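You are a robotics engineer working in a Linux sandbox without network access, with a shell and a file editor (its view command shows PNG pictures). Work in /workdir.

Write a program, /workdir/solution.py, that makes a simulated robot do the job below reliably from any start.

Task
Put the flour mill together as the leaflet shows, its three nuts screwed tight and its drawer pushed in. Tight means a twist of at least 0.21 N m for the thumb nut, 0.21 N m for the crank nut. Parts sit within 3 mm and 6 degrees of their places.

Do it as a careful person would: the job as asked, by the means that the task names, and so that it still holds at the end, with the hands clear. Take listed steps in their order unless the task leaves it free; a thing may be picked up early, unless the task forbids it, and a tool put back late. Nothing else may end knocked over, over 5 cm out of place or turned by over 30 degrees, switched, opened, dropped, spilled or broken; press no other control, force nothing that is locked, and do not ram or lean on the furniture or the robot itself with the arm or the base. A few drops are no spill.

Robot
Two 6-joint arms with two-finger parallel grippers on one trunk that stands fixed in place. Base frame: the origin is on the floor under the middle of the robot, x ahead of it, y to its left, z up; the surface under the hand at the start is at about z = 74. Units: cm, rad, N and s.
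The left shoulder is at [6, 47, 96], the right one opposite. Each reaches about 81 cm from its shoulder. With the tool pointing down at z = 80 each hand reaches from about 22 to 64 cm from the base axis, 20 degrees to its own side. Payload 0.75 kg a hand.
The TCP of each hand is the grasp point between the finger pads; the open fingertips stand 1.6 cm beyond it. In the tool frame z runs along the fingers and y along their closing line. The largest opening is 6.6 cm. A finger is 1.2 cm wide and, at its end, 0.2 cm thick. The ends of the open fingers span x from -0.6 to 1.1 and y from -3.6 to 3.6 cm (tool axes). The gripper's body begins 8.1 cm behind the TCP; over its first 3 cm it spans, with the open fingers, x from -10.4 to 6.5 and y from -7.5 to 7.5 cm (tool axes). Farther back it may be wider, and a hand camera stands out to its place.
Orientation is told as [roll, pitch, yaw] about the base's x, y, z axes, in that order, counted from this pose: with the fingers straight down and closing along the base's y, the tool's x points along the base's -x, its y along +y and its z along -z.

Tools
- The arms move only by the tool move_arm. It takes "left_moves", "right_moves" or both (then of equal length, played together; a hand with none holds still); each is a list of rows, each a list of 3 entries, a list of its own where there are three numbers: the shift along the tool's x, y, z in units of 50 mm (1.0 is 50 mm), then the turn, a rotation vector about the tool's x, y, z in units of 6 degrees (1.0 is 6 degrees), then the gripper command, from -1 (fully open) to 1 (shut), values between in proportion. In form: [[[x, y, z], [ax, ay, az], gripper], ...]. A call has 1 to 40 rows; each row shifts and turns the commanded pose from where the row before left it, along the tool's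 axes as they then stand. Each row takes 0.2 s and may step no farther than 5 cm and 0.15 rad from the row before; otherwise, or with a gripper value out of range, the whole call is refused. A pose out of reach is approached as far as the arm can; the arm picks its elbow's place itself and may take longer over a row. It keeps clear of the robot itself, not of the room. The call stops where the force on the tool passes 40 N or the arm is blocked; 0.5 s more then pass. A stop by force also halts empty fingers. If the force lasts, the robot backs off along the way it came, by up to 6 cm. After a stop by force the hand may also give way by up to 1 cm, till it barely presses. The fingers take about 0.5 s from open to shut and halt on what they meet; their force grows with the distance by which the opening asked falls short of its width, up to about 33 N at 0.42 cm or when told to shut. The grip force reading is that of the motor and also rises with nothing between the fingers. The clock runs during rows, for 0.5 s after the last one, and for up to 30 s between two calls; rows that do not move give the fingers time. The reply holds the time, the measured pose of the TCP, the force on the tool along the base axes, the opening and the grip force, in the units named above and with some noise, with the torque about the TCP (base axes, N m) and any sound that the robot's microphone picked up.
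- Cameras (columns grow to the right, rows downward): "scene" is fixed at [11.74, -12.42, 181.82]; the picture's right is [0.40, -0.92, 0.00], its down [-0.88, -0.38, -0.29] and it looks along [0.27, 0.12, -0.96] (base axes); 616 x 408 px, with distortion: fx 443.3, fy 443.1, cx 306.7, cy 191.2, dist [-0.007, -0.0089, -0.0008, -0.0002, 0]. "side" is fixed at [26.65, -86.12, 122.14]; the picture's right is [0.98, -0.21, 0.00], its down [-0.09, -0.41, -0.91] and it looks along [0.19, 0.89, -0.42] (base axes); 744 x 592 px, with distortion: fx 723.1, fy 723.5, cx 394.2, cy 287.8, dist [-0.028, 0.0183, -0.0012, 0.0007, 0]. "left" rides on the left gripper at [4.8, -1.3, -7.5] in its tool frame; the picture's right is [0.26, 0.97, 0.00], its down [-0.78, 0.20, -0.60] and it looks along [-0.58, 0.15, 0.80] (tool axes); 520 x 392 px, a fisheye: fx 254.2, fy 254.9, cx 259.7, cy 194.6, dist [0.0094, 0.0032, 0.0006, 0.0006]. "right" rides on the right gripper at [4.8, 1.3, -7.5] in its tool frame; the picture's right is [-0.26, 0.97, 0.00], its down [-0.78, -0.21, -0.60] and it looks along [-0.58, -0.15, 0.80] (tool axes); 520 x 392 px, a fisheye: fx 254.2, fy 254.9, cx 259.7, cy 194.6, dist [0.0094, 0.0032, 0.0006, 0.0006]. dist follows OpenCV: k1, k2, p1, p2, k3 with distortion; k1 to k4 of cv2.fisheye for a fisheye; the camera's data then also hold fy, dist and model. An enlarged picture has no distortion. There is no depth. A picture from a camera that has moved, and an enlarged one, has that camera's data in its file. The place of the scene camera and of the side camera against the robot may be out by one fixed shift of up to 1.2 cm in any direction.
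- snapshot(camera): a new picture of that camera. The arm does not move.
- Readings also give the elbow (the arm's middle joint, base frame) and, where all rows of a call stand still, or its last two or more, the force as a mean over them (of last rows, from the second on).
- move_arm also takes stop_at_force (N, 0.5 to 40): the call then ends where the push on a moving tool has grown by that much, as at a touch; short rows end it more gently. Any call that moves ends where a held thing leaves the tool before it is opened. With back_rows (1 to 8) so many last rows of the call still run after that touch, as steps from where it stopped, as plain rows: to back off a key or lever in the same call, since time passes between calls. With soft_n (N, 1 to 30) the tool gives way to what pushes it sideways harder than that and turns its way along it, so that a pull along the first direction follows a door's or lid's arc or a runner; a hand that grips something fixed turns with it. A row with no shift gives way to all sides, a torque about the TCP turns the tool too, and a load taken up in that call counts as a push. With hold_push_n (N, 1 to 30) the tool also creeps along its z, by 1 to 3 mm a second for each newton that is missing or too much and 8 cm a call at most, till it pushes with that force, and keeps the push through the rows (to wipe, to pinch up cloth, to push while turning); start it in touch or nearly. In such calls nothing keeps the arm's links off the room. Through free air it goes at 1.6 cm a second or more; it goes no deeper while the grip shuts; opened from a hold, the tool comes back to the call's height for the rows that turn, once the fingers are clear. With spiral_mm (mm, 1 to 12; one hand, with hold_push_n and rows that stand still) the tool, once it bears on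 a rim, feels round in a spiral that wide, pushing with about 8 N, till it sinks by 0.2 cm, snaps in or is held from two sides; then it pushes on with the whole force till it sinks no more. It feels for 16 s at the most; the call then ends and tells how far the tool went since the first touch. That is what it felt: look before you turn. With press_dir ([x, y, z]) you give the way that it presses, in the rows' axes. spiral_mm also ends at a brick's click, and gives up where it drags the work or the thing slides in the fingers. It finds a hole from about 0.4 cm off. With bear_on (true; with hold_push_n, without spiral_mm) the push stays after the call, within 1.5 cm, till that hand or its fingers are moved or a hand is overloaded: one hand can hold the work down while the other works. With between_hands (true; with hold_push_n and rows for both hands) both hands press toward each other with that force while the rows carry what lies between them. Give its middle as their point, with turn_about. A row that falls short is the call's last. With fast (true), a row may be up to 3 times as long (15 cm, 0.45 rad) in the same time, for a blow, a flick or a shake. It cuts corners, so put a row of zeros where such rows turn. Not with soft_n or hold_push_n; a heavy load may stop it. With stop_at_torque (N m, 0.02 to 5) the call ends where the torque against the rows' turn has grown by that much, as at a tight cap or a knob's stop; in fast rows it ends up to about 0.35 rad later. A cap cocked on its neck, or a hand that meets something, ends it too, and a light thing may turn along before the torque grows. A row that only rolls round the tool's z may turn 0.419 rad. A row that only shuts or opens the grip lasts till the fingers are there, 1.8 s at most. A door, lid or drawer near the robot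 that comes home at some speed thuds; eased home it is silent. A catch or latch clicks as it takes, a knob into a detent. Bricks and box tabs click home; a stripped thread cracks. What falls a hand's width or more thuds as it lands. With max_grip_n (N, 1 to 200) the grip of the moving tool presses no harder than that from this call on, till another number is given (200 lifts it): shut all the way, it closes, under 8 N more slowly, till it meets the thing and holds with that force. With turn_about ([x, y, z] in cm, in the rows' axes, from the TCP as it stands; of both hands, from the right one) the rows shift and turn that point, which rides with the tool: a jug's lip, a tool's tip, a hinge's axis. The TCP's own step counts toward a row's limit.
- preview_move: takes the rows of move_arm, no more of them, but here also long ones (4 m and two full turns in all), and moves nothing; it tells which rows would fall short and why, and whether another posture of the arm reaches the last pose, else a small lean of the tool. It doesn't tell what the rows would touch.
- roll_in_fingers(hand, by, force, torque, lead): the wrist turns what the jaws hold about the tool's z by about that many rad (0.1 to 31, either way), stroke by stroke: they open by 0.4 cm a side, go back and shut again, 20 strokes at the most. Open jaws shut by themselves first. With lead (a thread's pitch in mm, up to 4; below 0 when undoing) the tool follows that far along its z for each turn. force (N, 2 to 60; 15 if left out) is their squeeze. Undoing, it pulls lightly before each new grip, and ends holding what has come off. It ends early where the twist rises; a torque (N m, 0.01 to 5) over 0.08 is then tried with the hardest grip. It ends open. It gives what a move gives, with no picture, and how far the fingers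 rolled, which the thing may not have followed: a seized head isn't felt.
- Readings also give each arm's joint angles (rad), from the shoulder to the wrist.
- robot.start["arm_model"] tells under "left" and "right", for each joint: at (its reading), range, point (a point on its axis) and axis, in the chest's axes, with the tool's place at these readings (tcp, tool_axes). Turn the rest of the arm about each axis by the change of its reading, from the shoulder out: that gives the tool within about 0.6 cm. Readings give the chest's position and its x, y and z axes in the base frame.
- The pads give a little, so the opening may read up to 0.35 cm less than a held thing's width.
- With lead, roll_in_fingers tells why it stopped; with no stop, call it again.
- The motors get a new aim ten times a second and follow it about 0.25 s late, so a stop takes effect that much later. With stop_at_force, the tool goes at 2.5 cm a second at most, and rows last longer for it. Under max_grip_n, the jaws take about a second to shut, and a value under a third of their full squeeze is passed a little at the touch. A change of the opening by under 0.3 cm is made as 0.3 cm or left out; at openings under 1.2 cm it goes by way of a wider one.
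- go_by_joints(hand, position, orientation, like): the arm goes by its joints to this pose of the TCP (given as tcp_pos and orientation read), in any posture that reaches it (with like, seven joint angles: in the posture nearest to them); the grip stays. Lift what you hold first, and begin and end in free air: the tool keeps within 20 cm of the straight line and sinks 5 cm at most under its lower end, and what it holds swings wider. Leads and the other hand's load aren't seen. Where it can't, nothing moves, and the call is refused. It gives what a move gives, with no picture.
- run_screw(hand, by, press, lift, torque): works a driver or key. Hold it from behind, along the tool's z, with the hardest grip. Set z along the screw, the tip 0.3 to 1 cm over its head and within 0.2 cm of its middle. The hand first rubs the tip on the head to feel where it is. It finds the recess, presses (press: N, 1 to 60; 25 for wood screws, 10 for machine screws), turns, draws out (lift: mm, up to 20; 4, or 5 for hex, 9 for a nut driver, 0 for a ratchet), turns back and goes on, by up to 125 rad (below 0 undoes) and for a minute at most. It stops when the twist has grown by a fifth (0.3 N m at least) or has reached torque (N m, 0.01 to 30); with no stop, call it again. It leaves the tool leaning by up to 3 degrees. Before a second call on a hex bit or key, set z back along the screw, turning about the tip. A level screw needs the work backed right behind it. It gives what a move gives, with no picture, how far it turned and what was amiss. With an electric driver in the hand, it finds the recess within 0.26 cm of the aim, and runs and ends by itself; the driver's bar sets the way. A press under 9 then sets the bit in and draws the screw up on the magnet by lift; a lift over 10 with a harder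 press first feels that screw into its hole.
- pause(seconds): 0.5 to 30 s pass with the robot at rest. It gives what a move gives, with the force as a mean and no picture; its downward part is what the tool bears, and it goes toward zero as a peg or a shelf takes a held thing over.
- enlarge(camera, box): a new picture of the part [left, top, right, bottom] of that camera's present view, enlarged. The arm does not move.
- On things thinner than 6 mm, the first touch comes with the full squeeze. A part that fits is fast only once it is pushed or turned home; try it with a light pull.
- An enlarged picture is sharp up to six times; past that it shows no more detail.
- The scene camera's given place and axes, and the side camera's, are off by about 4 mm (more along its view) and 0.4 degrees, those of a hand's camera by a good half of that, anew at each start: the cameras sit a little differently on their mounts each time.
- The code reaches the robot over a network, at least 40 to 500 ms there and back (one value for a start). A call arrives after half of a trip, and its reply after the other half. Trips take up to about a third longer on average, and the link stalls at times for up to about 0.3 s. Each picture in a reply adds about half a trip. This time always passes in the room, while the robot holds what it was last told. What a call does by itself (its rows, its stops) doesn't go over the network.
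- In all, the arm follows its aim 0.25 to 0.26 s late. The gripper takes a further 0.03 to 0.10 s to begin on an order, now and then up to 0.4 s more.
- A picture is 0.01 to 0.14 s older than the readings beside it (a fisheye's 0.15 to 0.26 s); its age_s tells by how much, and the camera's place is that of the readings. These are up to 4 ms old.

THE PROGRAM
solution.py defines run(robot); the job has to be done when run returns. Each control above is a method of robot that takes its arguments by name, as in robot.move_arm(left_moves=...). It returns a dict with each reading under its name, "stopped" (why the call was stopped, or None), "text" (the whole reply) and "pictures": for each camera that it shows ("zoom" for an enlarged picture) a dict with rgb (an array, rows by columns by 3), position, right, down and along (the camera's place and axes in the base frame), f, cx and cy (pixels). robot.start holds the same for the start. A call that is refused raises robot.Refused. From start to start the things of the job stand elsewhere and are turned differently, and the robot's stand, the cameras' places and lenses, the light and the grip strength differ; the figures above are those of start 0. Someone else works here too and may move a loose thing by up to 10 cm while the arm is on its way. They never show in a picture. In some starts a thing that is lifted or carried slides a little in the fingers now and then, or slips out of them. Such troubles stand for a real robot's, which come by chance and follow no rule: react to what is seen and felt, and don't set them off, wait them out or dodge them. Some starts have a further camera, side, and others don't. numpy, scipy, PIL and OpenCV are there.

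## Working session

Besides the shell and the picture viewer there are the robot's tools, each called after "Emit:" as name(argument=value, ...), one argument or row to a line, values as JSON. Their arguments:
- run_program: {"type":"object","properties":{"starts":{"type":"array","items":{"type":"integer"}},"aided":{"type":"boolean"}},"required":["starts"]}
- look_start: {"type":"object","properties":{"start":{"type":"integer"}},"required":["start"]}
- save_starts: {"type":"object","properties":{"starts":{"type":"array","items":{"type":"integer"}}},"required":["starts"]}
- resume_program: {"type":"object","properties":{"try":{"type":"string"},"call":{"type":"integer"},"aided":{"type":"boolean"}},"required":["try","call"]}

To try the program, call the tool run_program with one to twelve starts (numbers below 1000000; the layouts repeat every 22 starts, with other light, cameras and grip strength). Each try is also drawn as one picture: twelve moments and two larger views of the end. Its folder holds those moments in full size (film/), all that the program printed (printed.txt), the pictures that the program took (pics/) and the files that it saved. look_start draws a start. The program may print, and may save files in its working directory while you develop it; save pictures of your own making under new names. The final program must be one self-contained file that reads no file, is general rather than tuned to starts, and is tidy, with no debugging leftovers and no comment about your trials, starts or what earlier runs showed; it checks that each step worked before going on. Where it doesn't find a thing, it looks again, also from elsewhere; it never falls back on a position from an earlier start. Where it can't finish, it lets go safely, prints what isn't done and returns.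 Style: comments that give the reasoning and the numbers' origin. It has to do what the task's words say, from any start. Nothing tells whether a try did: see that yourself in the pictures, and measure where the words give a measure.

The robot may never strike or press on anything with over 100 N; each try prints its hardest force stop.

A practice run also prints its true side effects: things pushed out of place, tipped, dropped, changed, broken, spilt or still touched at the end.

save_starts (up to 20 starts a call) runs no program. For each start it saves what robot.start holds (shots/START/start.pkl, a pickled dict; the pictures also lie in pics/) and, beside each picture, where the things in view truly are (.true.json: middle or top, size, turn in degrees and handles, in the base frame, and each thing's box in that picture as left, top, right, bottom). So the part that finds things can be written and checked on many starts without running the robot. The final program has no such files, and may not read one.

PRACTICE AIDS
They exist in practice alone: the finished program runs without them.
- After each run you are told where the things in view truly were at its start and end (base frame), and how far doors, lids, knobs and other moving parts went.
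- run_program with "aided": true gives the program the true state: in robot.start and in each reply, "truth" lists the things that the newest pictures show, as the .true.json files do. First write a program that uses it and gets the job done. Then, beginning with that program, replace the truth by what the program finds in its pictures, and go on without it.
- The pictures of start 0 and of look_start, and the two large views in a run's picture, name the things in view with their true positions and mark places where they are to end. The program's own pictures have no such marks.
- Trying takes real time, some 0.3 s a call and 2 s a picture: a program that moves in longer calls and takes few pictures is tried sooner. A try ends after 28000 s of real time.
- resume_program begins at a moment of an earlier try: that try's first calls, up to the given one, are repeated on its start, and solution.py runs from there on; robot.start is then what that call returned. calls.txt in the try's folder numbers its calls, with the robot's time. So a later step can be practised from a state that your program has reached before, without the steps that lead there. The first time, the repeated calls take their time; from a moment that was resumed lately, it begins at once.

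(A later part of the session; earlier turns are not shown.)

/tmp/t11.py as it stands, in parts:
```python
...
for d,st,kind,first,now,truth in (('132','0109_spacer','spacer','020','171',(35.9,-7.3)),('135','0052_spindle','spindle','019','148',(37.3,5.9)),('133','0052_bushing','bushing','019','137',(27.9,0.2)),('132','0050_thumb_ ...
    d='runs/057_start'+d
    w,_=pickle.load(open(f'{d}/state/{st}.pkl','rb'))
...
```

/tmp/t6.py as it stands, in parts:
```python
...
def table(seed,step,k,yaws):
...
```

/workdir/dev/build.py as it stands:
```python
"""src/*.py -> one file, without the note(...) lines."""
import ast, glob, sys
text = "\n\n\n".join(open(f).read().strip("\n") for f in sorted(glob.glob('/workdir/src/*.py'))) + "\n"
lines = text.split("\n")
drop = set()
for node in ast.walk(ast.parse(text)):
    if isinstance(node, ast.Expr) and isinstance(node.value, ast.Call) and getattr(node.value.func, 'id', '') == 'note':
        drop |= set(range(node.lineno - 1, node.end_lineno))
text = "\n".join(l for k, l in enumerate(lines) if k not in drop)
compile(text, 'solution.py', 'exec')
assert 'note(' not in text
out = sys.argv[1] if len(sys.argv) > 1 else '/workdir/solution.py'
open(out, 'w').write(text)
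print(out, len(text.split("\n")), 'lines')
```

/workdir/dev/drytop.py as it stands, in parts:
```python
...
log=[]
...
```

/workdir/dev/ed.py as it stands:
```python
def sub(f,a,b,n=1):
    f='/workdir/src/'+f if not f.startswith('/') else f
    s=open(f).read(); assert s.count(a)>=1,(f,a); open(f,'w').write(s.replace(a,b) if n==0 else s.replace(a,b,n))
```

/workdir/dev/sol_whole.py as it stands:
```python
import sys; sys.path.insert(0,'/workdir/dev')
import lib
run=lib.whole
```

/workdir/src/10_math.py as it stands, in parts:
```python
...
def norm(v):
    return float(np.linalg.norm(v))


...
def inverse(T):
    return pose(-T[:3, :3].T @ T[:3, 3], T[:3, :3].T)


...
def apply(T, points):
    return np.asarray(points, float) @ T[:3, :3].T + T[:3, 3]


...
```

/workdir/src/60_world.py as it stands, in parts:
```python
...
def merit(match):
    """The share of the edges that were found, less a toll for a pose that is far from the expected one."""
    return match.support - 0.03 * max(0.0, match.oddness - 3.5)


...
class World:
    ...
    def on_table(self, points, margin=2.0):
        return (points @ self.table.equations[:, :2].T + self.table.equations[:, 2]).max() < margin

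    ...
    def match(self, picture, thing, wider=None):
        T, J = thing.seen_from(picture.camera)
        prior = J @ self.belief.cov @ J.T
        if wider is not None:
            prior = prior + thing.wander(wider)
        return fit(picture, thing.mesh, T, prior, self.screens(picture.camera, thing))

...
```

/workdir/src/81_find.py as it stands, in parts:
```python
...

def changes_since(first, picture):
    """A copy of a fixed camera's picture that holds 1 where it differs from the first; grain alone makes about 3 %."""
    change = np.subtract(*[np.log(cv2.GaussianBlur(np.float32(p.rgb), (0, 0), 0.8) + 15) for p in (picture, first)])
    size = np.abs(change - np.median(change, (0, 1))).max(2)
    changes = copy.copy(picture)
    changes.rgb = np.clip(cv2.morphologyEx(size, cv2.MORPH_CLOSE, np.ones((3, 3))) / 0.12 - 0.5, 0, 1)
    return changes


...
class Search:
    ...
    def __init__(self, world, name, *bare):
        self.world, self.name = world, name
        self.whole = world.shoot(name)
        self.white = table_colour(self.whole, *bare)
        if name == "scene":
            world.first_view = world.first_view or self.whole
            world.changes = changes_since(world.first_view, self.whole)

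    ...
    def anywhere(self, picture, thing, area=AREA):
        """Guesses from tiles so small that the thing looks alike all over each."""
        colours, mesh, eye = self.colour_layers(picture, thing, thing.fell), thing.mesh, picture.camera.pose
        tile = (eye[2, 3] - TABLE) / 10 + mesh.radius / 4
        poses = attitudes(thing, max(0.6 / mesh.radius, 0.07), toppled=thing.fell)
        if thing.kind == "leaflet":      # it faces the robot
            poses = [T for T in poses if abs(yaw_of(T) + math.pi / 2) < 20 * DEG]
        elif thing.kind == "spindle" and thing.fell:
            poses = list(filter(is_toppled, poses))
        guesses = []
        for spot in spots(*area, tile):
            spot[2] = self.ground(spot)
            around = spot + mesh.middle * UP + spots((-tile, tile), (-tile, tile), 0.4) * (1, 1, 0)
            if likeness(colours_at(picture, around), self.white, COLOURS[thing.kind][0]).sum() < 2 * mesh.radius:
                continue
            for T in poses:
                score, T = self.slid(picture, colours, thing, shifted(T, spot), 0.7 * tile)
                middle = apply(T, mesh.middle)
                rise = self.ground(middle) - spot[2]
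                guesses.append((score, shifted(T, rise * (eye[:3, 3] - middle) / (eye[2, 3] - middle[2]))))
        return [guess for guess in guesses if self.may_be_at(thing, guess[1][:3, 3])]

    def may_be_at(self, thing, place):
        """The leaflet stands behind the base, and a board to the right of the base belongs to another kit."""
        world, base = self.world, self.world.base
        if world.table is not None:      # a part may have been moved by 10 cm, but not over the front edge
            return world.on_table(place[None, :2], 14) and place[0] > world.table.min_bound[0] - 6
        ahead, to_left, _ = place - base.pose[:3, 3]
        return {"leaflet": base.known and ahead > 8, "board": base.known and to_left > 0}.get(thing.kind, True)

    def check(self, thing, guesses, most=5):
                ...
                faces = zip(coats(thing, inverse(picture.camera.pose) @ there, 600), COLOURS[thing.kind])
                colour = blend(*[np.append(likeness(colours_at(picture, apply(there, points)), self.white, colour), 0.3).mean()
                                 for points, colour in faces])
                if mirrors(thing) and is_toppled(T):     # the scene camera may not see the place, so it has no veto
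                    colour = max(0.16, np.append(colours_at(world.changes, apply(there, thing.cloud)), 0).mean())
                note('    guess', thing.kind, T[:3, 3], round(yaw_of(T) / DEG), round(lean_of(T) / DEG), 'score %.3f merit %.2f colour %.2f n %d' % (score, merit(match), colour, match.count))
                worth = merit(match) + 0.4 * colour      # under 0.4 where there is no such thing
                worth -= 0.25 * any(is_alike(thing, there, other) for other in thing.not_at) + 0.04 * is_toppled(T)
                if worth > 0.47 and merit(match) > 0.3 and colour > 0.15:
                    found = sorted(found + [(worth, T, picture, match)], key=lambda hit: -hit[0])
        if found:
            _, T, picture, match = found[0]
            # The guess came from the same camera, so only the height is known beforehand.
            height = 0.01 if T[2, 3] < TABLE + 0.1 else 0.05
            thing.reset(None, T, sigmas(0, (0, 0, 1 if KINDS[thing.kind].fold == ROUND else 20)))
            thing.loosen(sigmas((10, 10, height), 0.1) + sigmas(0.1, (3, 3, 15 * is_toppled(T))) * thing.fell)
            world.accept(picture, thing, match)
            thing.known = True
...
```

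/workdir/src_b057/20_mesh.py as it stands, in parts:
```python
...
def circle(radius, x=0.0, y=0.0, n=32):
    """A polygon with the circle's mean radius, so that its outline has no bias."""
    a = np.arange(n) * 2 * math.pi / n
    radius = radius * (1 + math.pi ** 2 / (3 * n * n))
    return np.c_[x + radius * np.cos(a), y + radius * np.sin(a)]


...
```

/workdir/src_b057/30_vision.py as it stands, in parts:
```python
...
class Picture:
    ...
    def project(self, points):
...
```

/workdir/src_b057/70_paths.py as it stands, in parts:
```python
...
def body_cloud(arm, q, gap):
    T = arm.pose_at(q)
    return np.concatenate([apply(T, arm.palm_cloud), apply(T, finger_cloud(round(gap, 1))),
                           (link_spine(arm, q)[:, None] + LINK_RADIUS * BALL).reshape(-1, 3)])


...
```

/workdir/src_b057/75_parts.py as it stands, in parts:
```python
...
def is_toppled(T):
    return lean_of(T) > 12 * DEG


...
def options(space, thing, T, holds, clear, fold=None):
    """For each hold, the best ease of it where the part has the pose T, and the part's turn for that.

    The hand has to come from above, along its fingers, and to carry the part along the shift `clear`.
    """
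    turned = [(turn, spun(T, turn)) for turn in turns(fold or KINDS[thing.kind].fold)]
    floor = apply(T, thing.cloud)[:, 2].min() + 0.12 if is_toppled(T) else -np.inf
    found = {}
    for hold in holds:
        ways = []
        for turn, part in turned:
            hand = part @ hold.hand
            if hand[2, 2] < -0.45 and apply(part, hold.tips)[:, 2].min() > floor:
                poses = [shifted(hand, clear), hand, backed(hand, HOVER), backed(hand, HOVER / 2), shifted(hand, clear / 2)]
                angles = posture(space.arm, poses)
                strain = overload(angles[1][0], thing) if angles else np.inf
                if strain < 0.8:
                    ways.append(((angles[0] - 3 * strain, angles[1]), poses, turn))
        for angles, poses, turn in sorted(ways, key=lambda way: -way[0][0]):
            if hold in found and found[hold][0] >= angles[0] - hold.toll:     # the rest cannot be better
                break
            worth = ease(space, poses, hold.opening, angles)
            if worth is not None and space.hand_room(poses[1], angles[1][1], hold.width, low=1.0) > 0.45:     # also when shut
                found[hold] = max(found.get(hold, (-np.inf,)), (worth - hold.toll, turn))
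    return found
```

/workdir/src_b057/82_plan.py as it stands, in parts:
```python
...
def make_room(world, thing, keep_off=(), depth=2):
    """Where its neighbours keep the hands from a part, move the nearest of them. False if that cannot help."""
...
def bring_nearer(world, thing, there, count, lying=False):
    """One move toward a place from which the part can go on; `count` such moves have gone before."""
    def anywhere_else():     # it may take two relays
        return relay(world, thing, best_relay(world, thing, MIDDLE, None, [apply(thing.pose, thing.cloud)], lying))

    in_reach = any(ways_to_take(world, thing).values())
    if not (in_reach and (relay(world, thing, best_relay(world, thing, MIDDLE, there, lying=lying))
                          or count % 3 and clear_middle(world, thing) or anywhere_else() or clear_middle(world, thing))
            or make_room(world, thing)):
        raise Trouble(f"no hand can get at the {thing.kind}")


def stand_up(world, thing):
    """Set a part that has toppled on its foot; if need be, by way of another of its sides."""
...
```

```bash
cd /workdir && export OMP_NUM_THREADS=1 && cd dev && python3 - <<'E'
from ed import sub
F='81_find.py'
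sub(F,'''        elif thing.kind == "spindle" and thing.fell:
            poses = list(filter(is_toppled, poses))
''','')
sub(F,'''def changes_since(first, picture):''','''def changes_since(first, picture, arms):''')
sub(F,'''    changes = copy.copy(picture)
''','''    for arm in arms:     # they are never parked quite as they were
        seen = apply(inverse(picture.camera.pose), body_cloud(arm, arm.q, arm.gap)[::7])
        for pixel, point in zip(np.clip(picture.project(seen), -9999, 9999), seen):
            cv2.circle(size, tuple(map(int, pixel)), int(3 * picture.f / norm(point)), 0, -1)
    changes = copy.copy(picture)
''')
sub(F,"changes_since(world.first_view, self.whole)","changes_since(world.first_view, self.whole, world.arms)")
sub(F,'''            return world.on_table(place[None, :2], 14) and place[0] > world.table.min_bound[0] - 6
''','''            return (world.on_table(place[None, :2], 14) and place[0] > world.table.min_bound[0] - 6
                    and place[1] > world.fence[:, 1].max())
''')
sub(F,'''                if worth > 0.47 and merit(match) > 0.3 and colour > 0.15:
''','''                worth -= 0.4 * thing.fell * max(0.0, 1 - match.count / 150)      # a sliver of it fits many an edge
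                if worth > 0.47 and merit(match) > 0.3 and colour > 0.15:
''')
sub('75_parts.py',"floor = apply(T, thing.cloud)[:, 2].min() + 0.12 if is_toppled(T) else -np.inf","floor = max(TABLE, apply(T, thing.cloud)[:, 2].min()) + 0.25 if is_toppled(T) else -np.inf")
sub('82_plan.py','''            or make_room(world, thing)):
        raise''','''            or make_room(world, thing)):
        if thing.fell:     # it may have been mistaken
            thing.known = False
            thing.not_at.append(thing.pose)
        raise''')
E
cd .. && ls runs/058_start134/state runs/058_start135/state; ls runs/058_start13[45]/pics/*_scene.json | tr '\n' ' '; sed -n 1,58p src/75_parts.py; grep -n "PAD =" src/*.py
```

```text
runs/058_start134/state:
0050_crank.pkl
0093_spacer.pkl

runs/058_start135/state:
0052_spindle.pkl
runs/058_start134/pics/000_scene.json runs/058_start134/pics/020_scene.json runs/058_start134/pics/044_scene.json runs/058_start134/pics/108_scene.json runs/058_start134/pics/154_scene.json runs/058_start135/pics/000_scene.json runs/058_start135/pics/019_scene.json runs/058_start135/pics/043_scene.json runs/058_start135/pics/148_scene.json runs/058_start135/pics/314_scene.json runs/058_start135/pics/479_scene.json runs/058_start135/pics/642_scene.json # ---------------------------------------------------------------------------
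# The parts, and how they are held
# ---------------------------------------------------------------------------

class Hold:
    """The tool's pose in a part's axes, the part's width between the pads, and a toll for a poorer hold."""

    def __init__(self, hand, width, toll):
        self.hand, self.width, self.toll = hand, width, toll
        self.opening = min(width + 1.5, WIDEST)
        self.tips = apply(hand, block(FINGER[-1][1:3], (-self.opening / 2, self.opening / 2), (TIP,)))


def pinches(spot, width, tilts, headings=range(0, 360, 15)):
    """Holds across a part, the fingers' lowest corner level with `spot`.

    A tilted hand reaches farther, and its camera sees the part's foot; the best tilt comes first.
    The more it is tilted, the farther ahead the corner goes, or a round part would be squeezed out.
    """
    found = []
    for heading, tilt in itertools.product(headings, tilts):
        R = tool_axes(heading * DEG, tilt * DEG)
        corner = apply(flat(*spot, heading * DEG), (tilt / 70 - 0.49, 0, 0))
        found.append(Hold(pose(corner - R @ CORNER, R), width, 0.15 * tilts.index(tilt)))
    return found


def wall_pinches(swings):
    """The hopper is too wide for the hand: one finger goes inside its funnel, along the wall's slope."""
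    found = []
    for roll, swing in itertools.product((90, -90), swings):
        R = tool_axes(0, 35.5 * DEG, roll * DEG) @ rot((0, swing * DEG, 0))
        found.append(Hold(pose((-3.28, 0, 3.4) - R @ PAD, R), 0.5, abs(swing) / 50))
    return found


def grabs(spot, width, headings=(0,)):
    """Makeshift holds from all round, the fingertips `depth` beyond a spot; for a part that lies awkwardly."""
    found = []
    for heading, tilt, roll, depth in itertools.product(headings, range(0, 181, 10), (0, 180), (0.6, 0.25)):
        R = tool_axes(heading * DEG, tilt * DEG, roll * DEG)
        found.append(Hold(pose(spot - R @ (PAD_X, 0, TIP - depth), R), width, 2.2 - 2 * depth))
    return found


Kind = collections.namedtuple("Kind", "mesh fold holds makeshifts", defaults=((), ()))
ROUND = 24       # fold: in how many turns about its axis a part looks the same
KINDS = {
    "base": Kind(base_mesh, 1),
    "board": Kind(board_mesh, 2),
    "leaflet": Kind(leaflet_mesh, 1),
    "bushing": Kind(bushing_mesh, ROUND, pinches((0, 0, 1.17), 2.6, (35, 42, 25, 15), (0,)), grabs((0, 0, 1.17), 2.6)),
    "spindle": Kind(spindle_mesh, 4, pinches((0, 0, 7.8), 1.0, (42, 35, 50, 25)),
                    grabs((0, 0, 6.8), 1.0, range(0, 90, 10))),
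    "burr": Kind(burr_mesh, 4, pinches((0, 0, 2.3), 2.4, (35, 42, 48)), grabs((0, 0, 2.75), 2.4, range(0, 90, 15))),
    "housing": Kind(housing_mesh, 2, pinches((0, 0, 2.6), 5.8, (42, 35, 48, 25, 12)),
                    grabs((0, 0, 2.8), 5.8, range(0, 180, 15))),
    "hopper": Kind(hopper_mesh, ROUND, wall_pinches((0, 20, -20)), wall_pinches((35, -35)) + grabs((0, 0, 1.3), 5.36)),
src/40_shapes.py:118:PAD = (PAD_X, 0, TIP)
```

```bash
cd /workdir && export OMP_NUM_THREADS=1 && sed -i "s/^for d,st,kind,first,now,truth in .*/for d,st,kind,first,now,truth in (('134','0093_spacer','spacer','020','154',(43.6,5.5)),('135','0052_spindle','spindle','019','148',(33.5,-3.0))):/; s/runs\/057_start/runs\/058_start/" /tmp/t11.py && (timeout 100 python3 dev/drytop.py 0 lower_bushing spindle first_spacer > /tmp/top.txt 2>&1 &) ; python3 /tmp/t11.py; python3 - <<'E'
import cv2,numpy as np
A,B=[cv2.imread(f'runs/058_start134/pics/{n}_scene.png') for n in ('020','154')]
la,lb=[np.log(cv2.GaussianBlur(x.astype(np.float32),(0,0),0.8)+15) for x in (A,B)]
cv2.imwrite('pics/m.png',cv2.resize(np.hstack([B,np.uint8(np.clip(128+(lb-la)*400,0,255))]),None,fx=1.3,fy=1.3))
E
sleep 20; cat /tmp/top.txt | cut -c1-250
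```

```text
spacer 0.219 [31.4   0.23 74.8 ] 138 90 chg 0.85 (43.6, 5.5)
spacer 0.166 [42.7   5.93 78.4 ] 0 0 chg 0.64 (43.6, 5.5)
spacer 0.162 [31.79  0.59 74.8 ] -37 90 chg 0.88 (43.6, 5.5)
spacer 0.162 [33.14  1.9  74.8 ] -45 90 chg 0.88 (43.6, 5.5)
spacer 0.156 [ 37.91 -11.36  74.8 ] 0 90 chg 0.45 (43.6, 5.5)
spacer 0.155 [49.39  8.53 74.8 ] -83 90 chg 0.13 (43.6, 5.5)
spacer 0.154 [42.86  7.66 78.4 ] 0 0 chg 0.76 (43.6, 5.5)
spacer 0.152 [35.98  0.23 74.8 ] -37 90 chg 0.77 (43.6, 5.5)
6s
spindle 0.248 [34.95 -2.82 81.75] 35 0 chg 0.96 (33.5, -3.0)
spindle 0.236 [34.95 -2.82 81.75] 13 0 chg 0.96 (33.5, -3.0)
spindle 0.233 [34.95 -2.82 81.75] 58 0 chg 0.96 (33.5, -3.0)
spindle 0.229 [34.95 -2.82 81.75] 84 0 chg 0.96 (33.5, -3.0)
spindle 0.211 [52.75 32.58 83.75] 35 0 chg 0.92 (33.5, -3.0)
spindle 0.203 [52.75 32.58 83.75] 53 0 chg 0.92 (33.5, -3.0)
spindle 0.201 [52.96 32.66 83.75] 13 0 chg 0.97 (33.5, -3.0)
spindle 0.183 [52.66 32.79 83.75] 75 0 chg 0.90 (33.5, -3.0)
9s
```

View /workdir/pics/m.png

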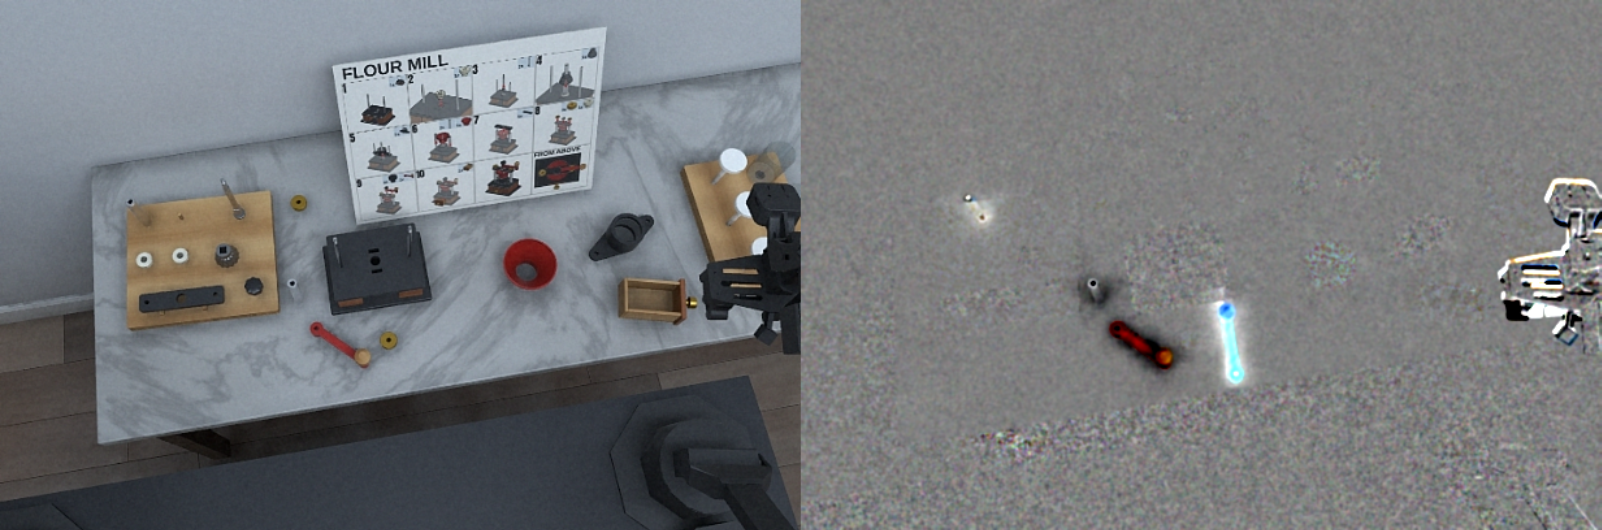

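```bash
cd /workdir && cat /tmp/top.txt | cut -c1-250; pkill -f drytop; python3 dev/build.py /tmp/tidy.py && python3 -c "import sys; sys.path.insert(0,'/tmp'); import tidy" && cp dev/sol_whole.py solution.py; rm -rf src_b059; cp -r src src_b059
```

```text
/tmp/tidy.py 3194 lines
```

Emit:
run_program(
  starts=[136,137,139,142,143,144,146,148,149,152,153,156],
  aided=false,
)

```text
start 136: the program ran to its end; ended at 2609 s after 1749 calls; force stops 0; side effects: none; picture: runs/059_start136/film.png
truly, at the start (base frame, cm): flour mill base middle [51.4, 9.4, 83.5], turned -93.0 degrees; flour drawer middle [37.8, -22.0, 76.2], turned 23.0 degrees; bushing middle [45.3, 47.7, 76.9], turned -88.0 degrees; bushing middle [45.5, 41.8, 76.9], turned -88.0 degrees; spindle middle [52.9, 32.1, 82.1], turned -88.0 degrees; cone burr middle [45.3, 34.2, 77.6], turned -88.0 degrees; burr housing middle [38.1, 6.1, 76.3], turned -101.0 degrees; hopper middle [51.8, -16.7, 76.6], turned 25.0 degrees; spacer middle [52.8, 48.1, 80.4], turned -88.0 degrees; spacer middle [53.0, 42.1, 80.4], turned -88.0 degrees; bridge bar middle [38.0, 41.4, 77.2], turned -88.0 degrees; crank middle [40.4, -39.9, 76.9], turned 50.0 degrees; thumb nut middle [39.4, -9.8, 74.7], turned 86.0 degrees; thumb nut middle [45.9, 21.5, 74.7], turned 80.0 degrees; crank nut middle [39.0, 29.5, 77.3], turned 92.0 degrees; mill parts board middle [45.6, 38.8, 76.0], turned -88.0 degrees
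truly, at the end (base frame, cm): flour mill base middle [49.8, 5.5, 83.5], turned -109.0 degrees; flour drawer middle [47.7, 6.2, 77.4], turned -109.0 degrees; bushing middle [49.8, 5.4, 80.7], turned -5.0 degrees; bushing middle [49.8, 5.4, 91.3], turned 104.0 degrees; spindle middle [49.8, 5.4, 87.6], turned 158.0 degrees; cone burr middle [49.8, 5.4, 83.8], turned 68.0 degrees; burr housing middle [49.8, 5.4, 83.1], turned -109.0 degrees; hopper middle [49.7, 5.5, 87.3], turned 71.0 degrees; spacer middle [51.6, 10.8, 86.0], turned 87.0 degrees; spacer middle [47.9, 0.2, 86.0], turned -161.0 degrees; bridge bar middle [49.8, 5.5, 90.9], turned -109.0 degrees; crank middle [48.1, 0.7, 95.4], turned -109.0 degrees; thumb nut middle [47.9, 0.2, 92.1], turned 47.0 degrees; thumb nut middle [51.7, 10.8, 92.1], turned 60.0 degrees; crank nut middle [49.8, 5.3, 95.7], turned 117.0 degrees; pusher middle [41.1, -53.8, 79.6], turned -90.0 degrees
      route 2.0 True False 19 
calls 1749 clock 2608.8 cpu 232

start 137: the program ran to its end; ended at 2440 s after 1387 calls; force stops 0; side effects: none; picture: runs/059_start137/film.png
truly, at the start (base frame, cm): flour mill base middle [47.0, -11.5, 83.5], turned -90.0 degrees; flour drawer middle [41.0, -56.5, 76.2], turned -149.0 degrees; bushing middle [40.1, 27.5, 76.9], turned -84.0 degrees; bushing middle [40.7, 21.5, 76.9], turned -84.0 degrees; spindle middle [48.6, 12.3, 82.1], turned -84.0 degrees; cone burr middle [40.9, 14.0, 77.6], turned -84.0 degrees; burr housing middle [32.4, -14.0, 76.3], turned 118.0 degrees; hopper middle [47.5, -29.2, 76.6], turned -92.0 degrees; spacer middle [47.5, 28.2, 80.4], turned -84.0 degrees; spacer middle [48.1, 22.3, 80.4], turned -84.0 degrees; bridge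 bar middle [33.2, 20.7, 77.2], turned -84.0 degrees; crank middle [36.1, -31.9, 76.9], turned -74.0 degrees; thumb nut middle [35.2, -1.0, 74.7], turned 69.0 degrees; thumb nut middle [43.1, 0.8, 74.7], turned 65.0 degrees; crank nut middle [34.9, 8.9, 77.3], turned 96.0 degrees; mill parts board middle [41.0, 18.5, 76.0], turned -84.0 degrees
truly, at the end (base frame, cm): flour mill base middle [45.9, -10.0, 83.5], turned -80.0 degrees; flour drawer middle [43.7, -10.4, 77.4], turned -80.0 degrees; bushing middle [46.0, -10.1, 91.4], turned 162.0 degrees; bushing middle [46.0, -10.0, 80.8], turned -103.0 degrees; spindle middle [46.0, -10.0, 87.7], turned 179.0 degrees; cone burr middle [46.0, -10.0, 83.8], turned 89.0 degrees; burr housing middle [46.0, -9.9, 83.1], turned -80.0 degrees; hopper middle [46.1, -9.9, 87.3], turned 144.0 degrees; spacer middle [45.0, -4.5, 86.0], turned 161.0 degrees; spacer middle [47.0, -15.5, 86.0], turned 13.0 degrees; bridge bar middle [46.0, -10.0, 90.9], turned -80.0 degrees; crank middle [46.9, -15.0, 95.3], turned -80.0 degrees; thumb nut middle [44.9, -4.5, 92.1], turned -26.0 degrees; thumb nut middle [46.9, -15.5, 92.1], turned -126.0 degrees; crank nut middle [46.0, -10.2, 95.7], turned -40.0 degrees; pusher middle [36.1, -73.8, 79.6], turned -90.0 degrees
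      route 2.0 True False 17 
calls 1387 clock 2439.9 cpu 241

start 139: the program ran to its end; ended at 1776 s after 1162 calls; force stops 0; side effects: none; picture: runs/059_start139/film.png
truly, at the start (base frame, cm): flour mill base middle [47.3, 8.7, 83.5], turned -89.0 degrees; flour drawer middle [39.5, -23.9, 76.2], turned -168.0 degrees; bushing middle [42.7, 42.7, 76.9], turned -82.0 degrees; bushing middle [43.5, 36.8, 76.9], turned -82.0 degrees; spindle middle [51.9, 27.9, 82.1], turned -82.0 degrees; cone burr middle [44.1, 29.3, 77.6], turned -82.0 degrees; burr housing middle [29.0, -12.0, 76.3], turned -95.0 degrees; hopper middle [40.2, -7.5, 76.6], turned 95.0 degrees; spacer middle [50.2, 43.8, 80.4], turned -82.0 degrees; spacer middle [51.0, 37.8, 80.4], turned -82.0 degrees; bridge bar middle [36.1, 35.8, 77.2], turned -82.0 degrees; crank middle [33.8, -37.3, 76.9], turned 151.0 degrees; thumb nut middle [30.3, 6.5, 74.7], turned 153.0 degrees; thumb nut middle [34.5, 13.1, 74.7], turned -78.0 degrees; crank nut middle [38.3, 24.0, 77.3], turned 98.0 degrees; mill parts board middle [44.0, 33.8, 76.0], turned -82.0 degrees
truly, at the end (base frame, cm): flour mill base middle [47.5, 9.0, 83.5], turned -86.0 degrees; flour drawer middle [45.3, 8.9, 77.4], turned -86.0 degrees; bushing middle [47.5, 9.0, 91.4], turned 144.0 degrees; bushing middle [47.5, 9.1, 80.8], turned -148.0 degrees; spindle middle [47.5, 9.0, 87.7], turned 2.0 degrees; cone burr middle [47.5, 9.0, 83.8], turned -178.0 degrees; burr housing middle [47.5, 9.1, 83.1], turned 94.0 degrees; hopper middle [47.5, 9.2, 87.3], turned 126.0 degrees; spacer middle [47.1, 14.6, 86.0], turned -174.0 degrees; spacer middle [47.8, 3.4, 86.0], turned -170.0 degrees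; bridge bar middle [47.5, 9.1, 90.9], turned 94.0 degrees; crank middle [47.7, 4.0, 95.3], turned -86.0 degrees; thumb nut middle [47.9, 3.5, 92.1], turned 10.0 degrees; thumb nut middle [47.2, 14.6, 92.1], turned 173.0 degrees; crank nut middle [47.5, 8.9, 95.7], turned 57.0 degrees; pusher middle [36.1, -53.8, 79.6], turned -90.0 degrees
      route 2.0 True False 20 
calls 1162 clock 1776.3 cpu 166

start 142: the program ran to its end; ended at 2260 s after 1529 calls; force stops 0; side effects: none; picture: runs/059_start142/film.png
truly, at the start (base frame, cm): flour mill base middle [47.0, -4.9, 83.5], turned 93.0 degrees; flour drawer middle [39.9, -58.8, 76.2], turned -13.0 degrees; bushing middle [52.0, 28.4, 76.9], turned -97.0 degrees; bushing middle [51.2, 22.5, 76.9], turned -97.0 degrees; spindle middle [56.9, 11.7, 82.1], turned -97.0 degrees; cone burr middle [49.8, 15.1, 77.6], turned -97.0 degrees; burr housing middle [40.5, -41.8, 76.3], turned 178.0 degrees; hopper middle [48.0, -23.1, 76.6], turned -103.0 degrees; spacer middle [59.4, 27.5, 80.4], turned -97.0 degrees; spacer middle [58.7, 21.5, 80.4], turned -97.0 degrees; bridge bar middle [43.8, 23.4, 77.2], turned -97.0 degrees; crank middle [54.5, -49.6, 76.9], turned 89.0 degrees; thumb nut middle [36.4, -9.6, 74.7], turned 76.0 degrees; thumb nut middle [35.8, -28.4, 74.7], turned -35.0 degrees; crank nut middle [42.8, 11.5, 77.3], turned 83.0 degrees; mill parts board middle [50.9, 19.5, 76.0], turned -97.0 degrees
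truly, at the end (base frame, cm): flour mill base middle [46.2, -5.7, 83.5], turned 19.0 degrees; flour drawer middle [47.0, -7.8, 77.4], turned 19.0 degrees; bushing middle [46.2, -5.8, 80.7], turned -22.0 degrees; bushing middle [46.3, -5.7, 91.4], turned -17.0 degrees; spindle middle [46.3, -5.7, 87.7], turned -164.0 degrees; cone burr middle [46.3, -5.8, 83.8], turned 102.0 degrees; burr housing middle [46.3, -5.7, 83.1], turned 19.0 degrees; hopper middle [46.3, -5.7, 87.3], turned -103.0 degrees; spacer middle [51.5, -3.9, 86.0], turned -48.0 degrees; spacer middle [41.0, -7.6, 86.0], turned -37.0 degrees; bridge bar middle [46.3, -5.7, 90.9], turned 19.0 degrees; crank middle [51.0, -4.1, 95.4], turned 19.0 degrees; thumb nut middle [51.5, -3.9, 92.1], turned 95.0 degrees; thumb nut middle [40.9, -7.6, 92.1], turned 15.0 degrees; crank nut middle [46.4, -5.6, 95.7], turned -46.0 degrees; pusher middle [41.1, -73.8, 79.6], turned -90.0 degrees
      route 2.0 True False 22 
calls 1529 clock 2259.6 cpu 195

start 143: the program ran to its end; ended at 2535 s after 1833 calls; force stops 0; side effects: none; picture: runs/059_start143/film.png
truly, at the start (base frame, cm): flour mill base middle [51.1, -12.0, 83.5], turned -90.0 degrees; flour drawer middle [50.8, -49.5, 76.2], turned -151.0 degrees; bushing middle [46.2, 27.5, 76.9], turned -83.0 degrees; bushing middle [46.9, 21.5, 76.9], turned -83.0 degrees; spindle middle [55.0, 12.4, 82.1], turned -83.0 degrees; cone burr middle [47.3, 14.0, 77.6], turned -83.0 degrees; burr housing middle [37.0, -38.7, 76.3], turned -62.0 degrees; hopper middle [52.8, -32.8, 76.6], turned 60.0 degrees; spacer middle [53.7, 28.3, 80.4], turned -83.0 degrees; spacer middle [54.4, 22.4, 80.4], turned -83.0 degrees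; bridge bar middle [39.5, 20.6, 77.2], turned -83.0 degrees; crank middle [37.4, -19.5, 76.9], turned 137.0 degrees; thumb nut middle [46.6, 0.9, 74.7], turned 122.0 degrees; thumb nut middle [36.0, -7.4, 74.7], turned 178.0 degrees; crank nut middle [41.4, 8.8, 77.3], turned 97.0 degrees; mill parts board middle [47.3, 18.5, 76.0], turned -83.0 degrees
truly, at the end (base frame, cm): flour mill base middle [49.5, -8.2, 83.5], turned -87.0 degrees; flour drawer middle [47.3, -8.4, 77.4], turned -87.0 degrees; bushing middle [49.5, -8.2, 91.4], turned -21.0 degrees; bushing middle [49.5, -8.1, 80.7], turned -105.0 degrees; spindle middle [49.5, -8.2, 87.7], turned 88.0 degrees; cone burr middle [49.5, -8.2, 83.8], turned 88.0 degrees; burr housing middle [49.5, -8.1, 83.1], turned 93.0 degrees; hopper middle [49.5, -8.0, 87.3], turned 79.0 degrees; spacer middle [49.2, -2.6, 86.0], turned -177.0 degrees; spacer middle [49.8, -13.7, 86.0], turned -26.0 degrees; bridge bar middle [49.5, -8.1, 90.9], turned -86.0 degrees; crank middle [49.8, -13.1, 95.4], turned -86.0 degrees; thumb nut middle [49.2, -2.6, 92.1], turned 31.0 degrees; thumb nut middle [49.8, -13.8, 92.1], turned -140.0 degrees; crank nut middle [49.5, -8.2, 95.7], turned -98.0 degrees; pusher middle [41.1, -73.8, 79.6], turned -90.0 degrees
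      route 2.0 True False 16 
calls 1833 clock 2535.3 cpu 242

start 144: the program ran to its end; ended at 2372 s after 1616 calls; force stops 0; side effects: none; picture: runs/059_start144/film.png
truly, at the start (base frame, cm): flour mill base middle [56.1, 3.0, 83.5], turned -90.0 degrees; flour drawer middle [50.7, -40.5, 76.2], turned 30.0 degrees; bushing middle [54.4, 42.8, 76.9], turned -98.0 degrees; bushing middle [53.6, 36.9, 76.9], turned -98.0 degrees; spindle middle [59.1, 26.0, 82.1], turned -98.0 degrees; cone burr middle [52.0, 29.5, 77.6], turned -98.0 degrees; burr housing middle [42.9, -22.4, 76.3], turned -69.0 degrees; hopper middle [56.2, -23.6, 76.6], turned 79.0 degrees; spacer middle [61.9, 41.7, 80.4], turned -98.0 degrees; spacer middle [61.0, 35.8, 80.4], turned -98.0 degrees; bridge bar middle [46.2, 37.9, 77.2], turned -98.0 degrees; crank middle [41.8, -1.3, 76.9], turned 179.0 degrees; thumb nut middle [41.4, 14.3, 74.7], turned 160.0 degrees; thumb nut middle [39.7, 3.8, 74.7], turned 150.0 degrees; crank nut middle [45.0, 26.0, 77.3], turned 82.0 degrees; mill parts board middle [53.2, 33.9, 76.0], turned -98.0 degrees
truly, at the end (base frame, cm): flour mill base middle [53.8, 3.8, 83.5], turned -62.0 degrees; flour drawer middle [51.9, 2.7, 77.4], turned -62.0 degrees; bushing middle [53.8, 3.9, 80.7], turned 13.0 degrees; bushing middle [53.8, 3.8, 91.4], turned -67.0 degrees; spindle middle [53.8, 3.8, 87.7], turned -158.0 degrees; cone burr middle [53.7, 3.9, 83.8], turned -158.0 degrees; burr housing middle [53.8, 3.9, 83.1], turned -62.0 degrees; hopper middle [53.7, 3.9, 87.3], turned 43.0 degrees; spacer middle [51.2, 8.8, 86.0], turned -92.0 degrees; spacer middle [56.4, -1.1, 86.0], turned -179.0 degrees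; bridge bar middle [53.8, 3.9, 90.9], turned -62.0 degrees; crank middle [55.9, -0.7, 95.4], turned -64.0 degrees; thumb nut middle [51.2, 8.8, 92.1], turned 21.0 degrees; thumb nut middle [56.4, -1.1, 92.1], turned 164.0 degrees; crank nut middle [53.8, 3.8, 95.7], turned -9.0 degrees; pusher middle [46.1, -58.8, 79.6], turned -90.0 degrees
      route 2.0 True False 24 
calls 1616 clock 2371.6 cpu 255

start 146: the program ran to its end; ended at 2058 s after 1328 calls; force stops 0; side effects: none; picture: runs/059_start146/film.png
truly, at the start (base frame, cm): flour mill base middle [44.4, -4.6, 83.5], turned -90.0 degrees; flour drawer middle [44.4, -50.2, 76.2], turned -175.0 degrees; bushing middle [49.4, 36.0, 76.9], turned -79.0 degrees; bushing middle [50.6, 30.1, 76.9], turned -79.0 degrees; spindle middle [59.4, 21.6, 82.1], turned -79.0 degrees; cone burr middle [51.6, 22.6, 77.6], turned -79.0 degrees; burr housing middle [30.6, -24.8, 76.3], turned 94.0 degrees; hopper middle [41.6, -22.0, 76.6], turned 180.0 degrees; spacer middle [56.8, 37.4, 80.4], turned -79.0 degrees; spacer middle [58.0, 31.5, 80.4], turned -79.0 degrees; bridge bar middle [43.2, 28.6, 77.2], turned -79.0 degrees; crank middle [32.0, -51.5, 76.9], turned 114.0 degrees; thumb nut middle [33.2, -9.3, 74.7], turned -72.0 degrees; thumb nut middle [32.9, 6.3, 74.7], turned -110.0 degrees; crank nut middle [46.0, 17.0, 77.3], turned 101.0 degrees; flour mill leaflet middle [63.6, -20.1, 87.3], turned -89.0 degrees
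truly, at the end (base frame, cm): flour mill base middle [45.9, -5.0, 83.5], turned -83.0 degrees; flour drawer middle [43.7, -5.4, 77.4], turned -83.0 degrees; bushing middle [46.0, -5.0, 80.7], turned -137.0 degrees; bushing middle [46.0, -5.0, 91.4], turned 5.0 degrees; spindle middle [46.0, -5.0, 87.7], turned -84.0 degrees; cone burr middle [46.0, -5.0, 83.8], turned -84.0 degrees; burr housing middle [45.9, -5.0, 83.1], turned -83.0 degrees; hopper middle [45.9, -4.9, 87.3], turned -145.0 degrees; spacer middle [45.2, 0.6, 86.0], turned 8.0 degrees; spacer middle [46.7, -10.5, 86.0], turned 173.0 degrees; bridge bar middle [45.9, -5.0, 90.9], turned 98.0 degrees; crank middle [46.7, -9.9, 95.3], turned -82.0 degrees; thumb nut middle [46.6, -10.5, 92.1], turned 13.0 degrees; thumb nut middle [45.2, 0.6, 92.1], turned -78.0 degrees; crank nut middle [46.0, -5.1, 95.7], turned 87.0 degrees; pusher middle [36.1, -63.8, 79.6], turned -90.0 degrees
      route 2.0 True False 16 
calls 1328 clock 2057.6 cpu 171

start 148: the program ran to its end; ended at 2373 s after 1459 calls; force stops 0; side effects: none; picture: runs/059_start148/film.png
truly, at the start (base frame, cm): flour mill base middle [50.7, -14.6, 83.5], turned -87.0 degrees; flour drawer middle [39.4, -50.7, 76.2], turned 33.0 degrees; bushing middle [51.9, 22.7, 76.9], turned -70.0 degrees; bushing middle [54.0, 17.0, 76.9], turned -70.0 degrees; spindle middle [63.9, 10.0, 82.1], turned -70.0 degrees; cone burr middle [56.0, 9.8, 77.6], turned -70.0 degrees; burr housing middle [38.1, -28.6, 76.3], turned 4.0 degrees; hopper middle [52.3, -33.2, 76.6], turned -80.0 degrees; spacer middle [59.0, 25.2, 80.4], turned -70.0 degrees; spacer middle [61.0, 19.5, 80.4], turned -70.0 degrees; bridge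 bar middle [46.9, 14.5, 77.2], turned -70.0 degrees; crank middle [55.1, -50.4, 76.9], turned 89.0 degrees; thumb nut middle [38.0, -12.9, 74.7], turned -87.0 degrees; thumb nut middle [39.1, -7.1, 74.7], turned 9.0 degrees; crank nut middle [51.4, 3.3, 77.3], turned 110.0 degrees
truly, at the end (base frame, cm): flour mill base middle [44.8, -11.6, 83.5], turned -96.0 degrees; flour drawer middle [42.6, -11.4, 77.4], turned -96.0 degrees; bushing middle [44.9, -11.5, 80.8], turned -123.0 degrees; bushing middle [44.9, -11.6, 91.4], turned -16.0 degrees; spindle middle [44.9, -11.6, 87.7], turned 164.0 degrees; cone burr middle [44.9, -11.6, 83.8], turned -16.0 degrees; burr housing middle [44.9, -11.5, 83.1], turned -95.0 degrees; hopper middle [45.0, -11.5, 87.3], turned 137.0 degrees; spacer middle [45.5, -6.0, 86.0], turned -50.0 degrees; spacer middle [44.3, -17.2, 86.0], turned -129.0 degrees; bridge bar middle [44.9, -11.6, 90.9], turned -96.0 degrees; crank middle [44.4, -16.6, 95.3], turned -96.0 degrees; thumb nut middle [44.3, -17.2, 92.1], turned -108.0 degrees; thumb nut middle [45.4, -6.0, 92.1], turned -59.0 degrees; crank nut middle [44.9, -11.7, 95.7], turned -18.0 degrees; pusher middle [41.1, -73.8, 79.6], turned -90.0 degrees
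      route 2.0 True False 16 
calls 1459 clock 2373.2 cpu 221

start 149: the program ran to its end; ended at 2085 s after 1221 calls; force stops 0; side effects: none; picture: runs/059_start149/film.png
truly, at the start (base frame, cm): flour mill base middle [47.0, -1.3, 83.5], turned -87.0 degrees; flour drawer middle [37.0, -47.1, 76.2], turned 114.0 degrees; bushing middle [51.1, 37.3, 76.9], turned -82.0 degrees; bushing middle [51.9, 31.3, 76.9], turned -82.0 degrees; spindle middle [60.3, 22.4, 82.1], turned -82.0 degrees; cone burr middle [52.5, 23.9, 77.6], turned -82.0 degrees; burr housing middle [37.2, -27.0, 76.3], turned 15.0 degrees; hopper middle [31.6, 3.5, 76.6], turned 134.0 degrees; spacer middle [58.5, 38.3, 80.4], turned -82.0 degrees; spacer middle [59.4, 32.4, 80.4], turned -82.0 degrees; bridge bar middle [44.5, 30.3, 77.2], turned -82.0 degrees; crank middle [50.3, -44.7, 76.9], turned -88.0 degrees; thumb nut middle [31.6, -17.3, 74.7], turned -45.0 degrees; thumb nut middle [59.5, 4.8, 74.7], turned 45.0 degrees; crank nut middle [46.7, 18.5, 77.3], turned 98.0 degrees; flour mill leaflet middle [64.9, -22.0, 87.3], turned -90.0 degrees
truly, at the end (base frame, cm): flour mill base middle [47.3, -1.3, 83.5], turned -87.0 degrees; flour drawer middle [45.1, -1.4, 77.4], turned -87.0 degrees; bushing middle [47.2, -1.3, 91.3], turned -89.0 degrees; bushing middle [47.2, -1.3, 80.7], turned -148.0 degrees; spindle middle [47.2, -1.3, 87.6], turned 91.0 degrees; cone burr middle [47.3, -1.3, 83.8], turned 91.0 degrees; burr housing middle [47.2, -1.3, 83.1], turned 93.0 degrees; hopper middle [47.3, -1.3, 87.3], turned -117.0 degrees; spacer middle [46.9, 4.3, 86.0], turned 3.0 degrees; spacer middle [47.6, -6.8, 86.0], turned -12.0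 degrees; bridge bar middle [47.3, -1.2, 90.9], turned 93.0 degrees; crank middle [47.5, -6.3, 95.4], turned -86.0 degrees; thumb nut middle [47.6, -6.9, 92.1], turned 174.0 degrees; thumb nut middle [47.0, 4.3, 92.1], turned 22.0 degrees; crank nut middle [47.2, -1.4, 95.7], turned -60.0 degrees; pusher middle [36.1, -63.8, 79.6], turned -90.0 degrees
      route 2.0 True False 17 
calls 1221 clock 2084.4 cpu 158

start 152: the program ran to its end; ended at 2397 s after 1563 calls; force stops 0; side effects: none; picture: runs/059_start152/film.png
truly, at the start (base frame, cm): flour mill base middle [54.2, 2.5, 83.5], turned -90.0 degrees; flour drawer middle [52.8, -48.4, 76.2], turned 171.0 degrees; bushing middle [49.8, 38.1, 76.9], turned -83.0 degrees; bushing middle [50.5, 32.1, 76.9], turned -83.0 degrees; spindle middle [58.6, 23.0, 82.1], turned -83.0 degrees; cone burr middle [50.9, 24.6, 77.6], turned -83.0 degrees; burr housing middle [43.7, -27.5, 76.3], turned -120.0 degrees; hopper middle [57.5, -26.3, 76.6], turned 32.0 degrees; spacer middle [57.3, 38.9, 80.4], turned -83.0 degrees; spacer middle [58.0, 33.0, 80.4], turned -83.0 degrees; bridge bar middle [43.1, 31.2, 77.2], turned -83.0 degrees; crank middle [41.5, -12.0, 76.9], turned 157.0 degrees; thumb nut middle [41.3, -1.7, 74.7], turned 27.0 degrees; thumb nut middle [40.4, 10.1, 74.7], turned 38.0 degrees; crank nut middle [45.0, 19.4, 77.3], turned 97.0 degrees; mill parts board middle [50.9, 29.1, 76.0], turned -83.0 degrees
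truly, at the end (base frame, cm): flour mill base middle [53.5, 2.0, 83.5], turned -94.0 degrees; flour drawer middle [51.3, 2.2, 77.4], turned -94.0 degrees; bushing middle [53.4, 2.0, 91.4], turned 99.0 degrees; bushing middle [53.5, 2.0, 80.7], turned -158.0 degrees; spindle middle [53.5, 2.0, 87.7], turned 173.0 degrees; cone burr middle [53.5, 2.1, 83.8], turned 174.0 degrees; burr housing middle [53.5, 2.1, 83.1], turned -93.0 degrees; hopper middle [53.5, 2.1, 87.3], turned 143.0 degrees; spacer middle [53.8, 7.7, 86.0], turned -48.0 degrees; spacer middle [53.1, -3.5, 86.0], turned -170.0 degrees; bridge bar middle [53.4, 2.1, 90.9], turned 86.0 degrees; crank middle [53.0, -3.0, 95.4], turned -95.0 degrees; thumb nut middle [53.1, -3.6, 92.1], turned 39.0 degrees; thumb nut middle [53.8, 7.6, 92.1], turned -92.0 degrees; crank nut middle [53.4, 1.9, 95.7], turned -6.0 degrees; pusher middle [46.1, -63.8, 79.6], turned -90.0 degrees
      route 2.0 True False 27 
calls 1563 clock 2397.0 cpu 188

start 153: the program ran to its end; ended at 2026 s after 1189 calls; force stops 0; side effects: none; picture: runs/059_start153/film.png
truly, at the start (base frame, cm): flour mill base middle [46.0, -8.9, 83.5], turned -90.0 degrees; flour drawer middle [33.5, -41.8, 76.2], turned 158.0 degrees; bushing middle [43.8, 37.5, 76.9], turned -85.0 degrees; bushing middle [44.4, 31.5, 76.9], turned -85.0 degrees; spindle middle [52.3, 22.2, 82.1], turned -85.0 degrees; cone burr middle [44.6, 24.0, 77.6], turned -85.0 degrees; burr housing middle [34.5, -26.3, 76.3], turned 34.0 degrees; hopper middle [31.5, -8.8, 76.6], turned -94.0 degrees; spacer middle [51.3, 38.2, 80.4], turned -85.0 degrees; spacer middle [51.8, 32.2, 80.4], turned -85.0 degrees; bridge bar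 middle [36.9, 30.8, 77.2], turned -85.0 degrees; crank middle [46.9, -46.3, 76.9], turned 116.0 degrees; thumb nut middle [36.1, 5.3, 74.7], turned -174.0 degrees; thumb nut middle [54.8, 3.7, 74.7], turned -175.0 degrees; crank nut middle [38.5, 18.9, 77.3], turned 95.0 degrees; flour mill leaflet middle [65.2, -24.7, 87.3], turned -90.0 degrees
truly, at the end (base frame, cm): flour mill base middle [46.0, -8.9, 83.5], turned -89.0 degrees; flour drawer middle [43.7, -8.9, 77.4], turned -89.0 degrees; bushing middle [45.9, -8.8, 80.7], turned 139.0 degrees; bushing middle [45.9, -8.9, 91.4], turned -12.0 degrees; spindle middle [45.9, -8.9, 87.7], turned -95.0 degrees; cone burr middle [45.9, -8.9, 83.8], turned 175.0 degrees; burr housing middle [45.9, -8.9, 83.1], turned 91.0 degrees; hopper middle [45.9, -8.9, 87.3], turned -49.0 degrees; spacer middle [45.8, -3.3, 86.0], turned -41.0 degrees; spacer middle [46.1, -14.5, 86.0], turned -164.0 degrees; bridge bar middle [45.9, -8.9, 90.9], turned -89.0 degrees; crank middle [46.0, -13.9, 95.3], turned -89.0 degrees; thumb nut middle [46.1, -14.5, 92.1], turned 129.0 degrees; thumb nut middle [45.8, -3.3, 92.1], turned 154.0 degrees; crank nut middle [45.9, -9.1, 95.7], turned 77.0 degrees; pusher middle [36.1, -63.8, 79.6], turned -90.0 degrees
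      route 2.0 True False 16 
calls 1189 clock 2026.3 cpu 156

start 156: the program ran to its end; ended at 2106 s after 1207 calls; force stops 0; side effects: none; picture: runs/059_start156/film.png
truly, at the start (base frame, cm): flour mill base middle [45.9, -8.0, 83.5], turned -90.0 degrees; flour drawer middle [32.9, -53.2, 76.2], turned -14.0 degrees; bushing middle [53.5, 30.0, 76.9], turned -92.0 degrees; bushing middle [53.3, 24.0, 76.9], turned -92.0 degrees; spindle middle [59.9, 13.7, 82.1], turned -92.0 degrees; cone burr middle [52.5, 16.5, 77.6], turned -92.0 degrees; burr housing middle [45.3, -50.8, 76.3], turned -67.0 degrees; hopper middle [41.8, -33.0, 76.6], turned 43.0 degrees; spacer middle [61.0, 29.7, 80.4], turned -92.0 degrees; spacer middle [60.8, 23.7, 80.4], turned -92.0 degrees; bridge bar middle [45.8, 24.3, 77.2], turned -92.0 degrees; crank middle [32.0, -14.7, 76.9], turned -1.0 degrees; thumb nut middle [33.9, -8.2, 74.7], turned -130.0 degrees; thumb nut middle [60.8, 3.4, 74.7], turned -34.0 degrees; crank nut middle [45.8, 12.3, 77.3], turned 88.0 degrees; mill parts board middle [53.2, 21.0, 76.0], turned -92.0 degrees
truly, at the end (base frame, cm): flour mill base middle [46.0, -8.5, 83.5], turned -94.0 degrees; flour drawer middle [43.8, -8.3, 77.4], turned -94.0 degrees; bushing middle [46.0, -8.5, 80.7], turned -21.0 degrees; bushing middle [46.0, -8.6, 91.4], turned -56.0 degrees; spindle middle [46.0, -8.6, 87.7], turned -99.0 degrees; cone burr middle [45.9, -8.5, 83.8], turned 171.0 degrees; burr housing middle [46.0, -8.5, 83.1], turned 86.0 degrees; hopper middle [45.9, -8.5, 87.3], turned 145.0 degrees; spacer middle [46.4, -3.0, 86.0], turned -17.0 degrees; spacer middle [45.6, -14.1, 86.0], turned -139.0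 degrees; bridge bar middle [46.0, -8.6, 90.9], turned -94.0 degrees; crank middle [45.6, -13.5, 95.3], turned -95.0 degrees; thumb nut middle [46.5, -2.9, 92.1], turned 151.0 degrees; thumb nut middle [45.6, -14.1, 92.1], turned -165.0 degrees; crank nut middle [46.0, -8.7, 95.7], turned 74.0 degrees; pusher middle [36.1, -68.8, 79.6], turned -90.0 degrees
      route 2.0 True False 14 
calls 1207 clock 2106.3 cpu 159
```

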